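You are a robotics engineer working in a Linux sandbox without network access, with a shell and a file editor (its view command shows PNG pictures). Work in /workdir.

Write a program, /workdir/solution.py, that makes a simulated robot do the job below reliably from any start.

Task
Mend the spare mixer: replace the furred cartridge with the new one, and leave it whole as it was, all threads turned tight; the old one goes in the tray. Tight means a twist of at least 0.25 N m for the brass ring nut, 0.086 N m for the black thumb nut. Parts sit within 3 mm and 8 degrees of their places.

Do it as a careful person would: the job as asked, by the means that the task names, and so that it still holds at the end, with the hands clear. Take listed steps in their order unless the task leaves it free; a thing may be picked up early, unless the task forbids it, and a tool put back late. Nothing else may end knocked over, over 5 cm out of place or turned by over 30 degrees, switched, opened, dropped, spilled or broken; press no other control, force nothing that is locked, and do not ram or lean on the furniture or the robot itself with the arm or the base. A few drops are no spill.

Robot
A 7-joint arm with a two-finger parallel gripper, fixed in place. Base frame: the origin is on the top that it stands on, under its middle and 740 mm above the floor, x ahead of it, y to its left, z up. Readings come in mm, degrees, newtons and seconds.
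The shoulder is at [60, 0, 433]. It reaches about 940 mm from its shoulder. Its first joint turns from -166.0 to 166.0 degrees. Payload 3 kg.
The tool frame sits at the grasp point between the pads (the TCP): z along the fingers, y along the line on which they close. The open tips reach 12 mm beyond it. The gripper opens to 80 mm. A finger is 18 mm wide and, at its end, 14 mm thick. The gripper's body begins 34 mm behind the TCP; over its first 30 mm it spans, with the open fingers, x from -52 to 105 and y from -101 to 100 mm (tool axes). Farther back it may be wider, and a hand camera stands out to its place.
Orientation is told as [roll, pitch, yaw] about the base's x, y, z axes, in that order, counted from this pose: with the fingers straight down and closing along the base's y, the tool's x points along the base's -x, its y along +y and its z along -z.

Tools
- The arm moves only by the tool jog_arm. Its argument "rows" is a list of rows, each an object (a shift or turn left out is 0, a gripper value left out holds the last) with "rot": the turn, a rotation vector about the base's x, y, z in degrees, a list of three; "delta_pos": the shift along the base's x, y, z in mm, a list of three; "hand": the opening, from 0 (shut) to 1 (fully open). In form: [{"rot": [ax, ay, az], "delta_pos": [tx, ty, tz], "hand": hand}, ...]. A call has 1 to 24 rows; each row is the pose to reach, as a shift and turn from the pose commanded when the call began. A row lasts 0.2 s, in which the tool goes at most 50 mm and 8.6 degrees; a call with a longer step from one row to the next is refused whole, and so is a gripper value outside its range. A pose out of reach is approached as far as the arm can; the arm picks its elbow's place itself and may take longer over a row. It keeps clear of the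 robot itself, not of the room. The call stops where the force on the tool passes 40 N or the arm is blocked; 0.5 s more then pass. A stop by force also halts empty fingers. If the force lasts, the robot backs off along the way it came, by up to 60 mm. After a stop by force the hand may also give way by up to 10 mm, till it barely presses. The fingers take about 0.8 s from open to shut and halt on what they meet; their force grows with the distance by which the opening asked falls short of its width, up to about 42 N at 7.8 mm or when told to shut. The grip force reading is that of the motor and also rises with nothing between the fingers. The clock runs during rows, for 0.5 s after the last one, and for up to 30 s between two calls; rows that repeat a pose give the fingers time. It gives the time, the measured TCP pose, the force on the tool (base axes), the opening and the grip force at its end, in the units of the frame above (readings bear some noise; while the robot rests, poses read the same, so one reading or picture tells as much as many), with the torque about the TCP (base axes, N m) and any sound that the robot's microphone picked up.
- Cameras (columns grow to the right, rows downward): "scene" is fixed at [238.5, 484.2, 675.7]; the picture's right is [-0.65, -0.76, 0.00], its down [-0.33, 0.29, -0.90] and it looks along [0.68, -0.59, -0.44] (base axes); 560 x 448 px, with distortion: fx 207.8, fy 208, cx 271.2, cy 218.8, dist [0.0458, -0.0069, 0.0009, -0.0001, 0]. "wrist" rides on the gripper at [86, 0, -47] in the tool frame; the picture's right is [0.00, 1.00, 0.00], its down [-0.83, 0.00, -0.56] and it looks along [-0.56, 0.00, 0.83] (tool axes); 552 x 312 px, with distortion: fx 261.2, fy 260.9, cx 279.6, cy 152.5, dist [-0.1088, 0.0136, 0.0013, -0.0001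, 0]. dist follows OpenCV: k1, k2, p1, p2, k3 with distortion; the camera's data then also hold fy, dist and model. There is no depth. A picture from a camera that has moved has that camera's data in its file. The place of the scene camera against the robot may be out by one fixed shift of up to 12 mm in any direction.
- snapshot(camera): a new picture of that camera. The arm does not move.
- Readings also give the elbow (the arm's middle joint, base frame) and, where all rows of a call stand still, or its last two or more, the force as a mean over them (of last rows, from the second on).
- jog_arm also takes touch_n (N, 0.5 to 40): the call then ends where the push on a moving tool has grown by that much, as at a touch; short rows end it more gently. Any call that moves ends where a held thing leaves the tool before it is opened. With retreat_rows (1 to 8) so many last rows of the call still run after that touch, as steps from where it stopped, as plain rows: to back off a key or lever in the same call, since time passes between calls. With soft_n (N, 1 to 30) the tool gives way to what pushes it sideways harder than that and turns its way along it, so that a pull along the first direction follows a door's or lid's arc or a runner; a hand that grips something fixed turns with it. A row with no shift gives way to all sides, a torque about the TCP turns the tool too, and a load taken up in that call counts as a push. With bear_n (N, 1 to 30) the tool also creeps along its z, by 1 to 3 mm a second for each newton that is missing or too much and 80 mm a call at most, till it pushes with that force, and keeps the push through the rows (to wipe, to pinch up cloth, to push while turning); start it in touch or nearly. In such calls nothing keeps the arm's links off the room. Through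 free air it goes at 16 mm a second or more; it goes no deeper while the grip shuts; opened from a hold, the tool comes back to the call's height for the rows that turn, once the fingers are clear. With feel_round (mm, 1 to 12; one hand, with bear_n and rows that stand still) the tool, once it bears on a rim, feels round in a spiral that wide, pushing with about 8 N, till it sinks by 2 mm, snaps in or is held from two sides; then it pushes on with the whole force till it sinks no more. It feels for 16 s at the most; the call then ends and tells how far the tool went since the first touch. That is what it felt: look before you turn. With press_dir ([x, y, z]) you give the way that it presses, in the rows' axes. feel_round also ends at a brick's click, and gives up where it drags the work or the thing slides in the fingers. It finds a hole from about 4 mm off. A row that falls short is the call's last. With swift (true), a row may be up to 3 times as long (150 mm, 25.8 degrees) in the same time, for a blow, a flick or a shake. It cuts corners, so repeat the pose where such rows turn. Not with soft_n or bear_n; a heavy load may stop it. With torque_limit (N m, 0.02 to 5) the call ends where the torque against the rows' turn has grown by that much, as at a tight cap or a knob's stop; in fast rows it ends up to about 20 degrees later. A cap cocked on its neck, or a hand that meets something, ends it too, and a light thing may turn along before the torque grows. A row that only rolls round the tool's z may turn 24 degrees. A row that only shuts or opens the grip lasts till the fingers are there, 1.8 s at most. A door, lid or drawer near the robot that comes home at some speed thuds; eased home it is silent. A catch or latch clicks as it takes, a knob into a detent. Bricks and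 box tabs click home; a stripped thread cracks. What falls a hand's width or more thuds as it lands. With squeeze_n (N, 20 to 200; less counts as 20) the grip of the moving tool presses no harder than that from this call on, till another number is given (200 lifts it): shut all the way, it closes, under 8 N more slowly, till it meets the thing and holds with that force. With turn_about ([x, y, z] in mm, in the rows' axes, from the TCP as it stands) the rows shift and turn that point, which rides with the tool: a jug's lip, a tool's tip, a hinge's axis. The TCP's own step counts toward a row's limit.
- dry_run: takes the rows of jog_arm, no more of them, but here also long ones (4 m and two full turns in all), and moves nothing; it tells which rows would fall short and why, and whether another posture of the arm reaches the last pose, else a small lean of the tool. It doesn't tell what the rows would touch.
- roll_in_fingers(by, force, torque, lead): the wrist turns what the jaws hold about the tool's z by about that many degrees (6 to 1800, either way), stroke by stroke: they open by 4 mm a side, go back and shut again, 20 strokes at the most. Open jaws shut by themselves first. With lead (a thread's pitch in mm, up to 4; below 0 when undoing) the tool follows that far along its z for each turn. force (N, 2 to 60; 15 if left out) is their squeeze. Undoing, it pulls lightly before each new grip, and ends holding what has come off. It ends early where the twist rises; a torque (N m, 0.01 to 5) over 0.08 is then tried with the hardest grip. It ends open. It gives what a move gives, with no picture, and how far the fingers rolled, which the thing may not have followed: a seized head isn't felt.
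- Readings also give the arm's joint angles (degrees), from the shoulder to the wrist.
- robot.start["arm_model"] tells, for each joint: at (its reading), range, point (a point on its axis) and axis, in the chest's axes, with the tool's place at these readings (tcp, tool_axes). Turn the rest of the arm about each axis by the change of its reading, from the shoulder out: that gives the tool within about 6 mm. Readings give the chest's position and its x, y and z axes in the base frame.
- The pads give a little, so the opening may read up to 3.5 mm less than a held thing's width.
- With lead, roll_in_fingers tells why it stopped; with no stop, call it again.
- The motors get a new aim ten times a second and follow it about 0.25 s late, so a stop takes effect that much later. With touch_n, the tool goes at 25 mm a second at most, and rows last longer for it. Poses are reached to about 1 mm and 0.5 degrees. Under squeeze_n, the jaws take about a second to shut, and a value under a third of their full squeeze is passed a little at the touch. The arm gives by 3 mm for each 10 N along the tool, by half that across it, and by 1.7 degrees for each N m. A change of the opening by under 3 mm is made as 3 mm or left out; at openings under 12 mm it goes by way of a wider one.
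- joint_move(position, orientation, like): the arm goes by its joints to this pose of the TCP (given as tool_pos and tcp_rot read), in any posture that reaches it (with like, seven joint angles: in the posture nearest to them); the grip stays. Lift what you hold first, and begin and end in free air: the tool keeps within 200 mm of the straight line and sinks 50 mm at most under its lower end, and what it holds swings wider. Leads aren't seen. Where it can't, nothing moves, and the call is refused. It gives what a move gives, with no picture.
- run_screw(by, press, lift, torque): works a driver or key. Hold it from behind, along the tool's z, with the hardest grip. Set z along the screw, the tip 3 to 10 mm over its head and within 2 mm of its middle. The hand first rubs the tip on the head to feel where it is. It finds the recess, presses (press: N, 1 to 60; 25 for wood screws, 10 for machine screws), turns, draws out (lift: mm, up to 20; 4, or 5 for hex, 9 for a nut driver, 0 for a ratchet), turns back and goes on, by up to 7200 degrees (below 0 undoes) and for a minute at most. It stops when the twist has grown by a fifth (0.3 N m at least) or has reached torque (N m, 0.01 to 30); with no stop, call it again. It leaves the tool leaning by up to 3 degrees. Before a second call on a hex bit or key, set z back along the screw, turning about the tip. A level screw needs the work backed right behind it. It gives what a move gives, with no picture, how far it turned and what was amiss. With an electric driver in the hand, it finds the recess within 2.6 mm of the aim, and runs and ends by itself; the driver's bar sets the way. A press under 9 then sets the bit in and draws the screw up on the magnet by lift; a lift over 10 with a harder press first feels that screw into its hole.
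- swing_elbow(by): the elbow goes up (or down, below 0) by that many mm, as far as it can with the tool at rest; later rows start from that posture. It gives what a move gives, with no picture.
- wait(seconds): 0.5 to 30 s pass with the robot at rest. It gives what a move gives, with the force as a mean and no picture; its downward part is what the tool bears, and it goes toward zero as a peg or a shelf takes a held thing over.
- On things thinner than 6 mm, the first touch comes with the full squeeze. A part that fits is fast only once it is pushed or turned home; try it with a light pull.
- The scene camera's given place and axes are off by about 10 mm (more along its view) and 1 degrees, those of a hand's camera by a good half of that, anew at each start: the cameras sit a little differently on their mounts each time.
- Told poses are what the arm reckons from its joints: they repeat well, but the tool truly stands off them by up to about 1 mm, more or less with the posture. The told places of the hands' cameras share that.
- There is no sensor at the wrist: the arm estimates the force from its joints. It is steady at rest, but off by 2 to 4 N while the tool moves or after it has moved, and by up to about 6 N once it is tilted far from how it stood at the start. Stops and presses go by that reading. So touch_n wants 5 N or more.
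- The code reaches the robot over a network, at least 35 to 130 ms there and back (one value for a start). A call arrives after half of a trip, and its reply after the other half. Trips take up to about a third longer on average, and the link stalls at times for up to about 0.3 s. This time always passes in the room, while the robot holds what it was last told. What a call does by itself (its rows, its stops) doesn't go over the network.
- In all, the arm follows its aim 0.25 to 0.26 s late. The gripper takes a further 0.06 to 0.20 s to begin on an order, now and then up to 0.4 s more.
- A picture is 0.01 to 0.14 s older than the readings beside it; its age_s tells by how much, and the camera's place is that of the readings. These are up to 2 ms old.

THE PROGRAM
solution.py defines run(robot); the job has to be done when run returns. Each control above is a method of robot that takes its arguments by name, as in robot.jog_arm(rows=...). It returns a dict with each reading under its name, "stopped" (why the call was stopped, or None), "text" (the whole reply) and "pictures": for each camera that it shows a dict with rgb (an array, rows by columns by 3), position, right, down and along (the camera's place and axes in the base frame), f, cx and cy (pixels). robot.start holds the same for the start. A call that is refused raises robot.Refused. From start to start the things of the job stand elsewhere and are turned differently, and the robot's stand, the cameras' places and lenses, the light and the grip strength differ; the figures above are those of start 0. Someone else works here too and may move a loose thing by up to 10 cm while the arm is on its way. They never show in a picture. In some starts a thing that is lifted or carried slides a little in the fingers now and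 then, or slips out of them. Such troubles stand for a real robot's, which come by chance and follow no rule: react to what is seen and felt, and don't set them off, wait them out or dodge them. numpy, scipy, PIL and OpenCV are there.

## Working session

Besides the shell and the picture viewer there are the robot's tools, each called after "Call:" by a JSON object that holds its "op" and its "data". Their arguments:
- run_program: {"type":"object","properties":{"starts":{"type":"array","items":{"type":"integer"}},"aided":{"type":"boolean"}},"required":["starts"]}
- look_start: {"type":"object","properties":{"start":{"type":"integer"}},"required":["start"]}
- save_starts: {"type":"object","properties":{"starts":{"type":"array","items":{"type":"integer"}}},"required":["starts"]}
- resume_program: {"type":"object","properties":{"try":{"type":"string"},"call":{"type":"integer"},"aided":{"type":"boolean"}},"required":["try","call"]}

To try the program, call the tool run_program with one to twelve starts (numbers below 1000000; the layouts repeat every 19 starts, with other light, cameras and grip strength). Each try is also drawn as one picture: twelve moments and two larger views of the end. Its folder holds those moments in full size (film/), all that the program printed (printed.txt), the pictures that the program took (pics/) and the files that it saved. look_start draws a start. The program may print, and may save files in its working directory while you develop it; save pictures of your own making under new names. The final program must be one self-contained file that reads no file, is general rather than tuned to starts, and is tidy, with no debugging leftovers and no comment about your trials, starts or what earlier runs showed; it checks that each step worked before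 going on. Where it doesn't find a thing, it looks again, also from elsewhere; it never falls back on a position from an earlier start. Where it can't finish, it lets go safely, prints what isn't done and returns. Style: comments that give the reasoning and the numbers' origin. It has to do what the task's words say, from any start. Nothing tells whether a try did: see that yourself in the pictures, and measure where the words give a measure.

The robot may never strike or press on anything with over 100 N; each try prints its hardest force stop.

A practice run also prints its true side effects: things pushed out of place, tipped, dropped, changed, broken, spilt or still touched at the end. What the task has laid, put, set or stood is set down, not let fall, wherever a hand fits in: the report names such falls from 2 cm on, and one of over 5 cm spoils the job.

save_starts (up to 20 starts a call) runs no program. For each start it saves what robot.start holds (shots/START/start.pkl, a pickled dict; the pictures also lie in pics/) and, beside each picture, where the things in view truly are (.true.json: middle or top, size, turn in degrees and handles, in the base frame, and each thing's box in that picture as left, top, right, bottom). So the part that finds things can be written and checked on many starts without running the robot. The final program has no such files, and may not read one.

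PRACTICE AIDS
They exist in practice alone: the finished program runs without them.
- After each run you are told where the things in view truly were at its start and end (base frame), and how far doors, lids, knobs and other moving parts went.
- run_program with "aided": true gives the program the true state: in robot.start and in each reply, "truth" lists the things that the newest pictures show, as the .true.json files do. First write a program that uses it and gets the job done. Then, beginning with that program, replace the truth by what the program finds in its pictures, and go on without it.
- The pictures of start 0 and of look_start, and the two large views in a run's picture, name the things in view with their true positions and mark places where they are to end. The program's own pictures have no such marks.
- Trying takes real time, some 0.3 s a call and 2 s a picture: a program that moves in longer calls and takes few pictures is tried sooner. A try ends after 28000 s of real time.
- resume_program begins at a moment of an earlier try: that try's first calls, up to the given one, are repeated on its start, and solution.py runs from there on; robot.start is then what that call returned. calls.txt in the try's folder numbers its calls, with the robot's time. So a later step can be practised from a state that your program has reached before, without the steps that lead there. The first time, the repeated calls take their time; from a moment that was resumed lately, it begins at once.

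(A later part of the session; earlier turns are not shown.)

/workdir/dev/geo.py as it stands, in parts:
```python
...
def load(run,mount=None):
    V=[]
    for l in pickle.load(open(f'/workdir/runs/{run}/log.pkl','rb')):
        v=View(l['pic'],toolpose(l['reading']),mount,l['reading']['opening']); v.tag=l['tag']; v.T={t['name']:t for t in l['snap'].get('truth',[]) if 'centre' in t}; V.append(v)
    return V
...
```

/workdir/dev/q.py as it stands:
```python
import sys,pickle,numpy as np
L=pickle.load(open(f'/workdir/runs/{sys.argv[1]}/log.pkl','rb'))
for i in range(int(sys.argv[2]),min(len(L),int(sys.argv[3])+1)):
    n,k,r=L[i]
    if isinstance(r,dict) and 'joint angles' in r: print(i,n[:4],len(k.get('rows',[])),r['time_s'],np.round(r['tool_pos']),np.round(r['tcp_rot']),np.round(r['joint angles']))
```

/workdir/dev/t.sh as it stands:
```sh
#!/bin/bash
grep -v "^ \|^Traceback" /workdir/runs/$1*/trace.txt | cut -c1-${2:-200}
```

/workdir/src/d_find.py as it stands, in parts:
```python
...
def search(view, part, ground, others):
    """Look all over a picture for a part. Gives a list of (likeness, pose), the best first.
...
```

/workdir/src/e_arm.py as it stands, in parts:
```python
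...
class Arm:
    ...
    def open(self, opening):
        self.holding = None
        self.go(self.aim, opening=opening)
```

Call:
{"op": "run_program", "data": {"starts": [153,154,155,156,157,158,159,160,161,162,163,164], "aided": true}}

```text
start 153: the program ran to its end; ended at 196 s after 65 calls; force stops 0; side effects: mixer cartridge on the floor; picture: runs/036_start153/film.png
truly, at the start (base frame, mm): new cartridge middle [441.0, 551.0, 17.0], turned 97.0 degrees; chrome tap lever middle [290.0, 453.0, 161.0], turned 90.0 degrees; chrome collar middle [290.0, 420.0, 127.0], turned 90.0 degrees; black thumb nut middle [290.0, 420.0, 174.0], turned 90.0 degrees; tray top [290.0, 695.0, 14.0], turned 90.0 degrees; tap leaflet middle [9.0, 550.0, 133.0], turned 89.0 degrees; spare mixer middle [290.0, 451.0, 67.0], turned 90.0 degrees
truly, at the end (base frame, mm): chrome tap lever middle [290.0, 453.0, 161.0], turned 90.0 degrees; chrome collar middle [290.0, 420.0, 127.0], turned 90.0 degrees; black thumb nut middle [290.0, 420.0, 174.0], turned 90.0 degrees; tray top [290.0, 695.0, 14.0], turned 90.0 degrees; spare mixer middle [290.0, 451.0, 67.0], turned 90.0 degrees; tap parts board middle [290.0, 450.0, 5.0], turned 90.0 degrees
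Setback: the new cartridge has slipped out of the fingers.
Stopped, since the new cartridge is nowhere to be seen. Not done: new cartridge stood up, thumb nut taken off, lever taken off, collar taken off, ring nut taken off, furred cartridge put in the tray, new cartridge fitted, ring nut fitted, collar fitted, lever fitted, thumb nut fitted
65 196s END cpu 101.14

start 154: the program ran to its end; ended at 423 s after 237 calls; force stops 0; side effects: none; picture: runs/036_start154/film.png
truly, at the start (base frame, mm): new cartridge middle [361.0, 598.0, 40.0], turned 49.0 degrees; chrome tap lever middle [240.0, 503.0, 161.0], turned 90.0 degrees; chrome collar middle [240.0, 470.0, 127.0], turned 90.0 degrees; black thumb nut middle [240.0, 470.0, 174.0], turned 90.0 degrees; tray top [240.0, 745.0, 14.0], turned 90.0 degrees; tap leaflet middle [-146.0, 555.0, 133.0], turned 103.0 degrees
truly, at the end (base frame, mm): new cartridge middle [361.0, 598.0, 40.0], turned 49.0 degrees; chrome tap lever middle [58.0, 593.0, 15.0], turned 121.0 degrees; brass ring nut middle [75.0, 490.0, 8.0], turned -144.0 degrees; chrome collar middle [88.0, 629.0, 14.0], turned 30.0 degrees; black thumb nut middle [301.0, 310.0, 17.0], turned 66.0 degrees; furred cartridge middle [260.0, 463.0, 148.0], turned 76.0 degrees; tray top [240.0, 745.0, 14.0], turned 90.0 degrees; spare mixer middle [240.0, 501.0, 67.0], turned 90.0 degrees; tap parts board middle [240.0, 500.0, 5.0], turned 90.0 degrees
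Setback: the collar has slipped out of the fingers.
Setback: the ring nut has slipped out of the fingers.
Setback: the furred cartridge has slipped out of the fingers.
Stopped, since the furred cartridge is nowhere to be seen. Not done: furred cartridge put in the tray, new cartridge fitted, ring nut fitted, collar fitted, lever fitted, thumb nut fitted
237 423s END cpu 63.42

start 155: the program ran to its end; ended at 479 s after 233 calls; force stops 0; side effects: mixer worn is still touched; picture: runs/036_start155/film.png
truly, at the start (base frame, mm): new cartridge middle [426.0, 528.0, 40.0], turned 115.0 degrees; chrome tap lever middle [290.0, 403.0, 161.0], turned 90.0 degrees; chrome collar middle [290.0, 370.0, 127.0], turned 90.0 degrees; black thumb nut middle [290.0, 370.0, 174.0], turned 90.0 degrees; tray top [290.0, 645.0, 14.0], turned 90.0 degrees; tap leaflet middle [-61.0, 491.0, 133.0], turned 80.0 degrees
truly, at the end (base frame, mm): chrome tap lever middle [350.0, 243.0, 25.0], turned 90.0 degrees; brass ring nut middle [320.0, 555.0, 18.0], turned 109.0 degrees; chrome collar middle [152.0, 432.0, 14.0], turned -9.0 degrees; black thumb nut middle [193.0, 566.0, 17.0], turned 56.0 degrees; furred cartridge middle [423.0, 269.0, 89.0], turned 94.0 degrees; tray top [290.0, 645.0, 14.0], turned 90.0 degrees; spare mixer middle [290.0, 401.0, 67.0], turned 90.0 degrees; tap parts board middle [290.0, 400.0, 5.0], turned 90.0 degrees; tray middle [290.0, 645.0, 24.0], turned 90.0 degrees
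Setback: the collar has slipped out of the fingers.
Setback: the furred cartridge has slipped out of the fingers.
Stopped, since there is no room to put the furred cartridge down. Not done: furred cartridge put in the tray, new cartridge fitted, ring nut fitted, collar fitted, lever fitted, thumb nut fitted
233 469s END cpu 80.51

start 156: the program ran to its end; ended at 1050 s after 572 calls; force stops 0; side effects: none; picture: runs/036_start156/film.png
truly, at the start (base frame, mm): new cartridge middle [397.0, 558.0, 19.0], turned -89.0 degrees; chrome tap lever middle [240.0, 403.0, 161.0], turned 90.0 degrees; chrome collar middle [240.0, 370.0, 127.0], turned 90.0 degrees; black thumb nut middle [240.0, 370.0, 174.0], turned 90.0 degrees; tray top [240.0, 645.0, 14.0], turned 90.0 degrees; spare mixer middle [240.0, 401.0, 67.0], turned 90.0 degrees; tap leaflet middle [-163.0, 448.0, 133.0], turned 95.0 degrees; tap parts board middle [240.0, 400.0, 5.0], turned 90.0 degrees
truly, at the end (base frame, mm): chrome tap lever middle [239.0, 404.0, 161.0], turned 90.0 degrees; chrome collar middle [239.0, 370.0, 127.0], turned 91.0 degrees; black thumb nut middle [239.0, 370.0, 174.0], turned -89.0 degrees; furred cartridge middle [239.0, 648.0, 54.0], turned 90.0 degrees; tray top [240.0, 645.0, 14.0], turned 90.0 degrees; spare mixer middle [239.0, 401.0, 67.0], turned 90.0 degrees; tap parts board middle [240.0, 400.0, 5.0], turned 90.0 degrees; tray middle [240.0, 645.0, 24.0], turned 90.0 degrees
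Setback: the new cartridge has slipped out of the fingers.
Setback: the hand was stopped on its way.
Setback: the thumb nut has slipped out of the fingers.
Setback: the ring nut has slipped out of the fingers.
The mixer is mended.
572 1050s END cpu 144.42

start 157: the program ran to its end; ended at 1005 s after 567 calls; force stops 0; side effects: none; picture: runs/036_start157/film.png
truly, at the start (base frame, mm): new cartridge middle [244.0, 440.0, 50.0], turned 68.0 degrees; chrome tap lever middle [340.0, 453.0, 161.0], turned 90.0 degrees; chrome collar middle [340.0, 420.0, 127.0], turned 90.0 degrees; black thumb nut middle [340.0, 420.0, 174.0], turned 90.0 degrees; tray top [340.0, 695.0, 14.0], turned 90.0 degrees; spare mixer middle [340.0, 451.0, 67.0], turned 90.0 degrees; tap parts board middle [340.0, 450.0, 5.0], turned 90.0 degrees
truly, at the end (base frame, mm): chrome tap lever middle [339.0, 454.0, 161.0], turned 92.0 degrees; chrome collar middle [340.0, 420.0, 127.0], turned 90.0 degrees; black thumb nut middle [340.0, 420.0, 174.0], turned 155.0 degrees; furred cartridge middle [339.0, 696.0, 54.0], turned 90.0 degrees; tray top [340.0, 695.0, 14.0], turned 90.0 degrees; spare mixer middle [340.0, 452.0, 67.0], turned 90.0 degrees; tap parts board middle [340.0, 450.0, 5.0], turned 90.0 degrees; tray middle [340.0, 695.0, 24.0], turned 90.0 degrees; tap leaflet middle [-20.0, 458.0, 133.0], turned 72.0 degrees
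Setback: the new cartridge has slipped out of the fingers.
Setback: the lever has slipped out of the fingers.
Setback: the thumb nut has slipped out of the fingers.
The mixer is mended.
567 1005s END cpu 137.28

start 158: the program ran to its end; ended at 1440 s after 698 calls; force stops 0; side effects: none; picture: runs/036_start158/film.png
truly, at the start (base frame, mm): new cartridge middle [345.0, 637.0, 50.0], turned 27.0 degrees; chrome tap lever middle [340.0, 503.0, 161.0], turned 90.0 degrees; chrome collar middle [340.0, 470.0, 127.0], turned 90.0 degrees; black thumb nut middle [340.0, 470.0, 174.0], turned 90.0 degrees; tray top [340.0, 745.0, 14.0], turned 90.0 degrees; spare mixer middle [340.0, 501.0, 67.0], turned 90.0 degrees; tap leaflet middle [65.0, 443.0, 133.0], turned 94.0 degrees; tap parts board middle [340.0, 500.0, 5.0], turned 90.0 degrees
truly, at the end (base frame, mm): chrome tap lever middle [340.0, 504.0, 161.0], turned 91.0 degrees; chrome collar middle [340.0, 470.0, 127.0], turned 120.0 degrees; black thumb nut middle [340.0, 470.0, 174.0], turned -134.0 degrees; furred cartridge middle [328.0, 740.0, 54.0], turned 90.0 degrees; tray top [340.0, 745.0, 14.0], turned 90.0 degrees; spare mixer middle [341.0, 501.0, 67.0], turned 90.0 degrees; tap parts board middle [340.0, 500.0, 5.0], turned 90.0 degrees; tap leaflet middle [56.0, 439.0, 133.0], turned 92.0 degrees; tray middle [340.0, 745.0, 24.0], turned 90.0 degrees
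Setback: the lever has slipped out of the fingers.
Setback: the ring nut has slipped out of the fingers.
Setback: the ring nut isn't where it was.
Setback: the new cartridge has slipped out of the fingers.
Setback: the ring nut has slipped out of the fingers.
Setback: the collar has slipped out of the fingers.
Setback: the hand was stopped on its way.
Setback: the thumb nut has slipped out of the fingers.
The mixer is mended.
698 1440s END cpu 258.14

start 159: the program ran to its end; ended at 94 s after 124 calls; force stops 0; side effects: none; picture: runs/036_start159/film.png
truly, at the start (base frame, mm): new cartridge middle [252.0, 637.0, 50.0], turned 29.0 degrees; chrome tap lever middle [190.0, 503.0, 161.0], turned 90.0 degrees; chrome collar middle [190.0, 470.0, 127.0], turned 90.0 degrees; black thumb nut middle [190.0, 470.0, 174.0], turned 90.0 degrees; tray top [190.0, 745.0, 14.0], turned 90.0 degrees; tap leaflet middle [-200.0, 552.0, 133.0], turned 93.0 degrees
truly, at the end (base frame, mm): new cartridge middle [252.0, 637.0, 50.0], turned 29.0 degrees; chrome tap lever middle [190.0, 503.0, 161.0], turned 90.0 degrees; chrome collar middle [190.0, 470.0, 127.0], turned 90.0 degrees; black thumb nut middle [190.0, 470.0, 174.0], turned 90.0 degrees; tray top [190.0, 745.0, 14.0], turned 90.0 degrees; spare mixer middle [190.0, 501.0, 67.0], turned 90.0 degrees; tap parts board middle [190.0, 500.0, 5.0], turned 90.0 degrees
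Setback: the hand was stopped on its way.
Setback: the hand was stopped on its way.
Setback: the hand was stopped on its way.
Setback: the hand was stopped on its way.
Setback: the hand was stopped on its way.
Setback: the hand was stopped on its way.
Stopped, since 6 tries with the new cartridge have failed. Not done: new cartridge found, thumb nut taken off, lever taken off, collar taken off, ring nut taken off, furred cartridge put in the tray, new cartridge fitted, ring nut fitted, collar fitted, lever fitted, thumb nut fitted
124 94s END cpu 8.11

start 160: the program ran to its end; ended at 968 s after 569 calls; force stops 0; side effects: none; picture: runs/036_start160/film.png
truly, at the start (base frame, mm): new cartridge middle [471.0, 541.0, 40.0], turned 86.0 degrees; chrome tap lever middle [340.0, 453.0, 161.0], turned 90.0 degrees; chrome collar middle [340.0, 420.0, 127.0], turned 90.0 degrees; black thumb nut middle [340.0, 420.0, 174.0], turned 90.0 degrees; tray top [340.0, 695.0, 14.0], turned 90.0 degrees; spare mixer middle [340.0, 451.0, 67.0], turned 90.0 degrees; tap parts board middle [340.0, 450.0, 5.0], turned 90.0 degrees
truly, at the end (base frame, mm): chrome tap lever middle [340.0, 454.0, 161.0], turned 91.0 degrees; chrome collar middle [340.0, 420.0, 127.0], turned -119.0 degrees; black thumb nut middle [340.0, 420.0, 174.0], turned 101.0 degrees; furred cartridge middle [341.0, 698.0, 54.0], turned 90.0 degrees; tray top [340.0, 695.0, 14.0], turned 90.0 degrees; spare mixer middle [340.0, 451.0, 67.0], turned 90.0 degrees; tap parts board middle [340.0, 450.0, 5.0], turned 90.0 degrees; tray middle [340.0, 695.0, 24.0], turned 90.0 degrees; tap leaflet middle [1.0, 563.0, 133.0], turned 82.0 degrees
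Setback: the furred cartridge has slipped out of the fingers.
Setback: the collar has slipped out of the fingers.
Setback: the thumb nut has slipped out of the fingers.
The mixer is mended.
569 968s END cpu 86.40

start 161: the program ran to its end; ended at 1309 s after 699 calls; force stops 1, the hardest at 40 N; side effects: none; picture: runs/036_start161/film.png
truly, at the start (base frame, mm): new cartridge middle [137.0, 584.0, 50.0], turned -155.0 degrees; chrome tap lever middle [140.0, 453.0, 161.0], turned 90.0 degrees; chrome collar middle [140.0, 420.0, 127.0], turned 90.0 degrees; black thumb nut middle [140.0, 420.0, 174.0], turned 90.0 degrees; tray top [140.0, 695.0, 14.0], turned 90.0 degrees; tap leaflet middle [-243.0, 429.0, 133.0], turned 75.0 degrees; spare mixer middle [140.0, 451.0, 67.0], turned 90.0 degrees
truly, at the end (base frame, mm): chrome tap lever middle [143.0, 454.0, 161.0], turned 86.0 degrees; chrome collar middle [140.0, 420.0, 127.0], turned -172.0 degrees; black thumb nut middle [140.0, 420.0, 174.0], turned 107.0 degrees; furred cartridge middle [142.0, 696.0, 54.0], turned 90.0 degrees; tray top [140.0, 695.0, 14.0], turned 90.0 degrees; spare mixer middle [140.0, 451.0, 67.0], turned 90.0 degrees; tap parts board middle [140.0, 450.0, 5.0], turned 90.0 degrees; tray middle [140.0, 695.0, 24.0], turned 90.0 degrees; tap leaflet middle [-243.0, 429.0, 133.0], turned 75.0 degrees
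Setback: the new cartridge has slipped out of the fingers.
Setback: the ring nut has slipped out of the fingers.
Setback: the collar has slipped out of the fingers.
Setback: the lever has slipped out of the fingers.
The mixer is mended.
699 1309s END cpu 281.87

start 162: the program ran to its end; ended at 674 s after 409 calls; force stops 0; side effects: none; picture: runs/036_start162/film.png
truly, at the start (base frame, mm): new cartridge middle [722.0, 277.0, 40.0], turned 62.0 degrees; chrome tap lever middle [490.0, 222.0, 161.0], turned 45.0 degrees; chrome collar middle [467.0, 198.0, 127.0], turned 45.0 degrees; black thumb nut middle [467.0, 198.0, 174.0], turned 45.0 degrees; tray top [661.0, 393.0, 14.0], turned 45.0 degrees; spare mixer middle [489.0, 220.0, 67.0], turned 45.0 degrees; tap leaflet middle [258.0, 314.0, 133.0], turned 54.0 degrees; tap parts board middle [488.0, 219.0, 5.0], turned 45.0 degrees
truly, at the end (base frame, mm): chrome tap lever middle [491.0, 222.0, 161.0], turned 44.0 degrees; chrome collar middle [466.0, 198.0, 127.0], turned 45.0 degrees; black thumb nut middle [466.0, 198.0, 174.0], turned 156.0 degrees; furred cartridge middle [661.0, 393.0, 54.0], turned 45.0 degrees; tray top [661.0, 393.0, 14.0], turned 45.0 degrees; spare mixer middle [489.0, 220.0, 67.0], turned 45.0 degrees; tap parts board middle [488.0, 219.0, 5.0], turned 45.0 degrees; tap leaflet middle [258.0, 314.0, 133.0], turned 54.0 degrees; tray middle [661.0, 393.0, 24.0], turned 45.0 degrees
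The mixer is mended.
409 674s END cpu 36.76

start 163: the program ran to its end; ended at 1149 s after 556 calls; force stops 0; side effects: mixer dome is still touched; picture: runs/036_start163/film.png
truly, at the start (base frame, mm): new cartridge middle [510.0, 317.0, 50.0], turned 62.0 degrees; chrome tap lever middle [349.0, 292.0, 161.0], turned 45.0 degrees; chrome collar middle [325.0, 269.0, 127.0], turned 45.0 degrees; black thumb nut middle [325.0, 269.0, 174.0], turned 45.0 degrees; tray top [520.0, 463.0, 14.0], turned 45.0 degrees; tap leaflet middle [60.0, 449.0, 133.0], turned 44.0 degrees
truly, at the end (base frame, mm): new cartridge middle [327.0, 270.0, 135.0], turned 46.0 degrees; chrome tap lever middle [416.0, 593.0, 15.0], turned 46.0 degrees; brass ring nut middle [326.0, 269.0, 125.0], turned 33.0 degrees; chrome collar middle [479.0, 369.0, 207.0], turned 8.0 degrees; black thumb nut middle [392.0, 506.0, 7.0], turned 90.0 degrees; furred cartridge middle [522.0, 463.0, 54.0], turned 45.0 degrees; tray top [520.0, 463.0, 14.0], turned 45.0 degrees; spare mixer middle [348.0, 291.0, 67.0], turned 45.0 degrees; tray middle [520.0, 463.0, 24.0], turned 45.0 degrees; tap parts board middle [347.0, 290.0, 5.0], turned 45.0 degrees; tap leaflet middle [60.0, 449.0, 133.0], turned 44.0 degrees
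Setback: the ring nut has slipped out of the fingers.
Setback: the collar has slipped out of the fingers.
Setback: the fingers met something over the collar.
Setback: the fingers met something over the collar.
Setback: the fingers missed the collar.
Stopped, since the collar is nowhere to be seen. Not done: collar fitted, lever fitted, thumb nut fitted
556 1149s END cpu 263.79

start 164: the program ran to its end; ended at 902 s after 509 calls; force stops 0; side effects: mixer knob is still touched; picture: runs/036_start164/film.png
truly, at the start (base frame, mm): new cartridge middle [439.0, 595.0, 16.0], turned 86.0 degrees; chrome tap lever middle [290.0, 453.0, 161.0], turned 90.0 degrees; chrome collar middle [290.0, 420.0, 127.0], turned 90.0 degrees; tray top [310.0, 694.0, 14.0], turned -23.0 degrees
truly, at the end (base frame, mm): chrome tap lever middle [290.0, 454.0, 160.0], turned 90.0 degrees; chrome collar middle [290.0, 420.0, 127.0], turned -176.0 degrees; black thumb nut middle [109.0, 426.0, 46.0], turned -80.0 degrees; furred cartridge middle [312.0, 694.0, 54.0], turned 91.0 degrees; tray top [310.0, 694.0, 14.0], turned -23.0 degrees; spare mixer middle [290.0, 452.0, 67.0], turned 90.0 degrees; tap parts board middle [290.0, 450.0, 5.0], turned 90.0 degrees; tap leaflet middle [-105.0, 557.0, 133.0], turned 89.0 degrees; tray middle [310.0, 694.0, 24.0], turned -23.0 degrees
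Setback: the new cartridge has slipped out of the fingers.
Setback: the ring nut has slipped out of the fingers.
Setback: the collar has slipped out of the fingers.
Setback: the lever has slipped out of the fingers.
Setback: the thumb nut has slipped out of the fingers.
Stopped, since there is no room to put the thumb nut down. Not done: thumb nut fitted
509 872s END cpu 174.72
```

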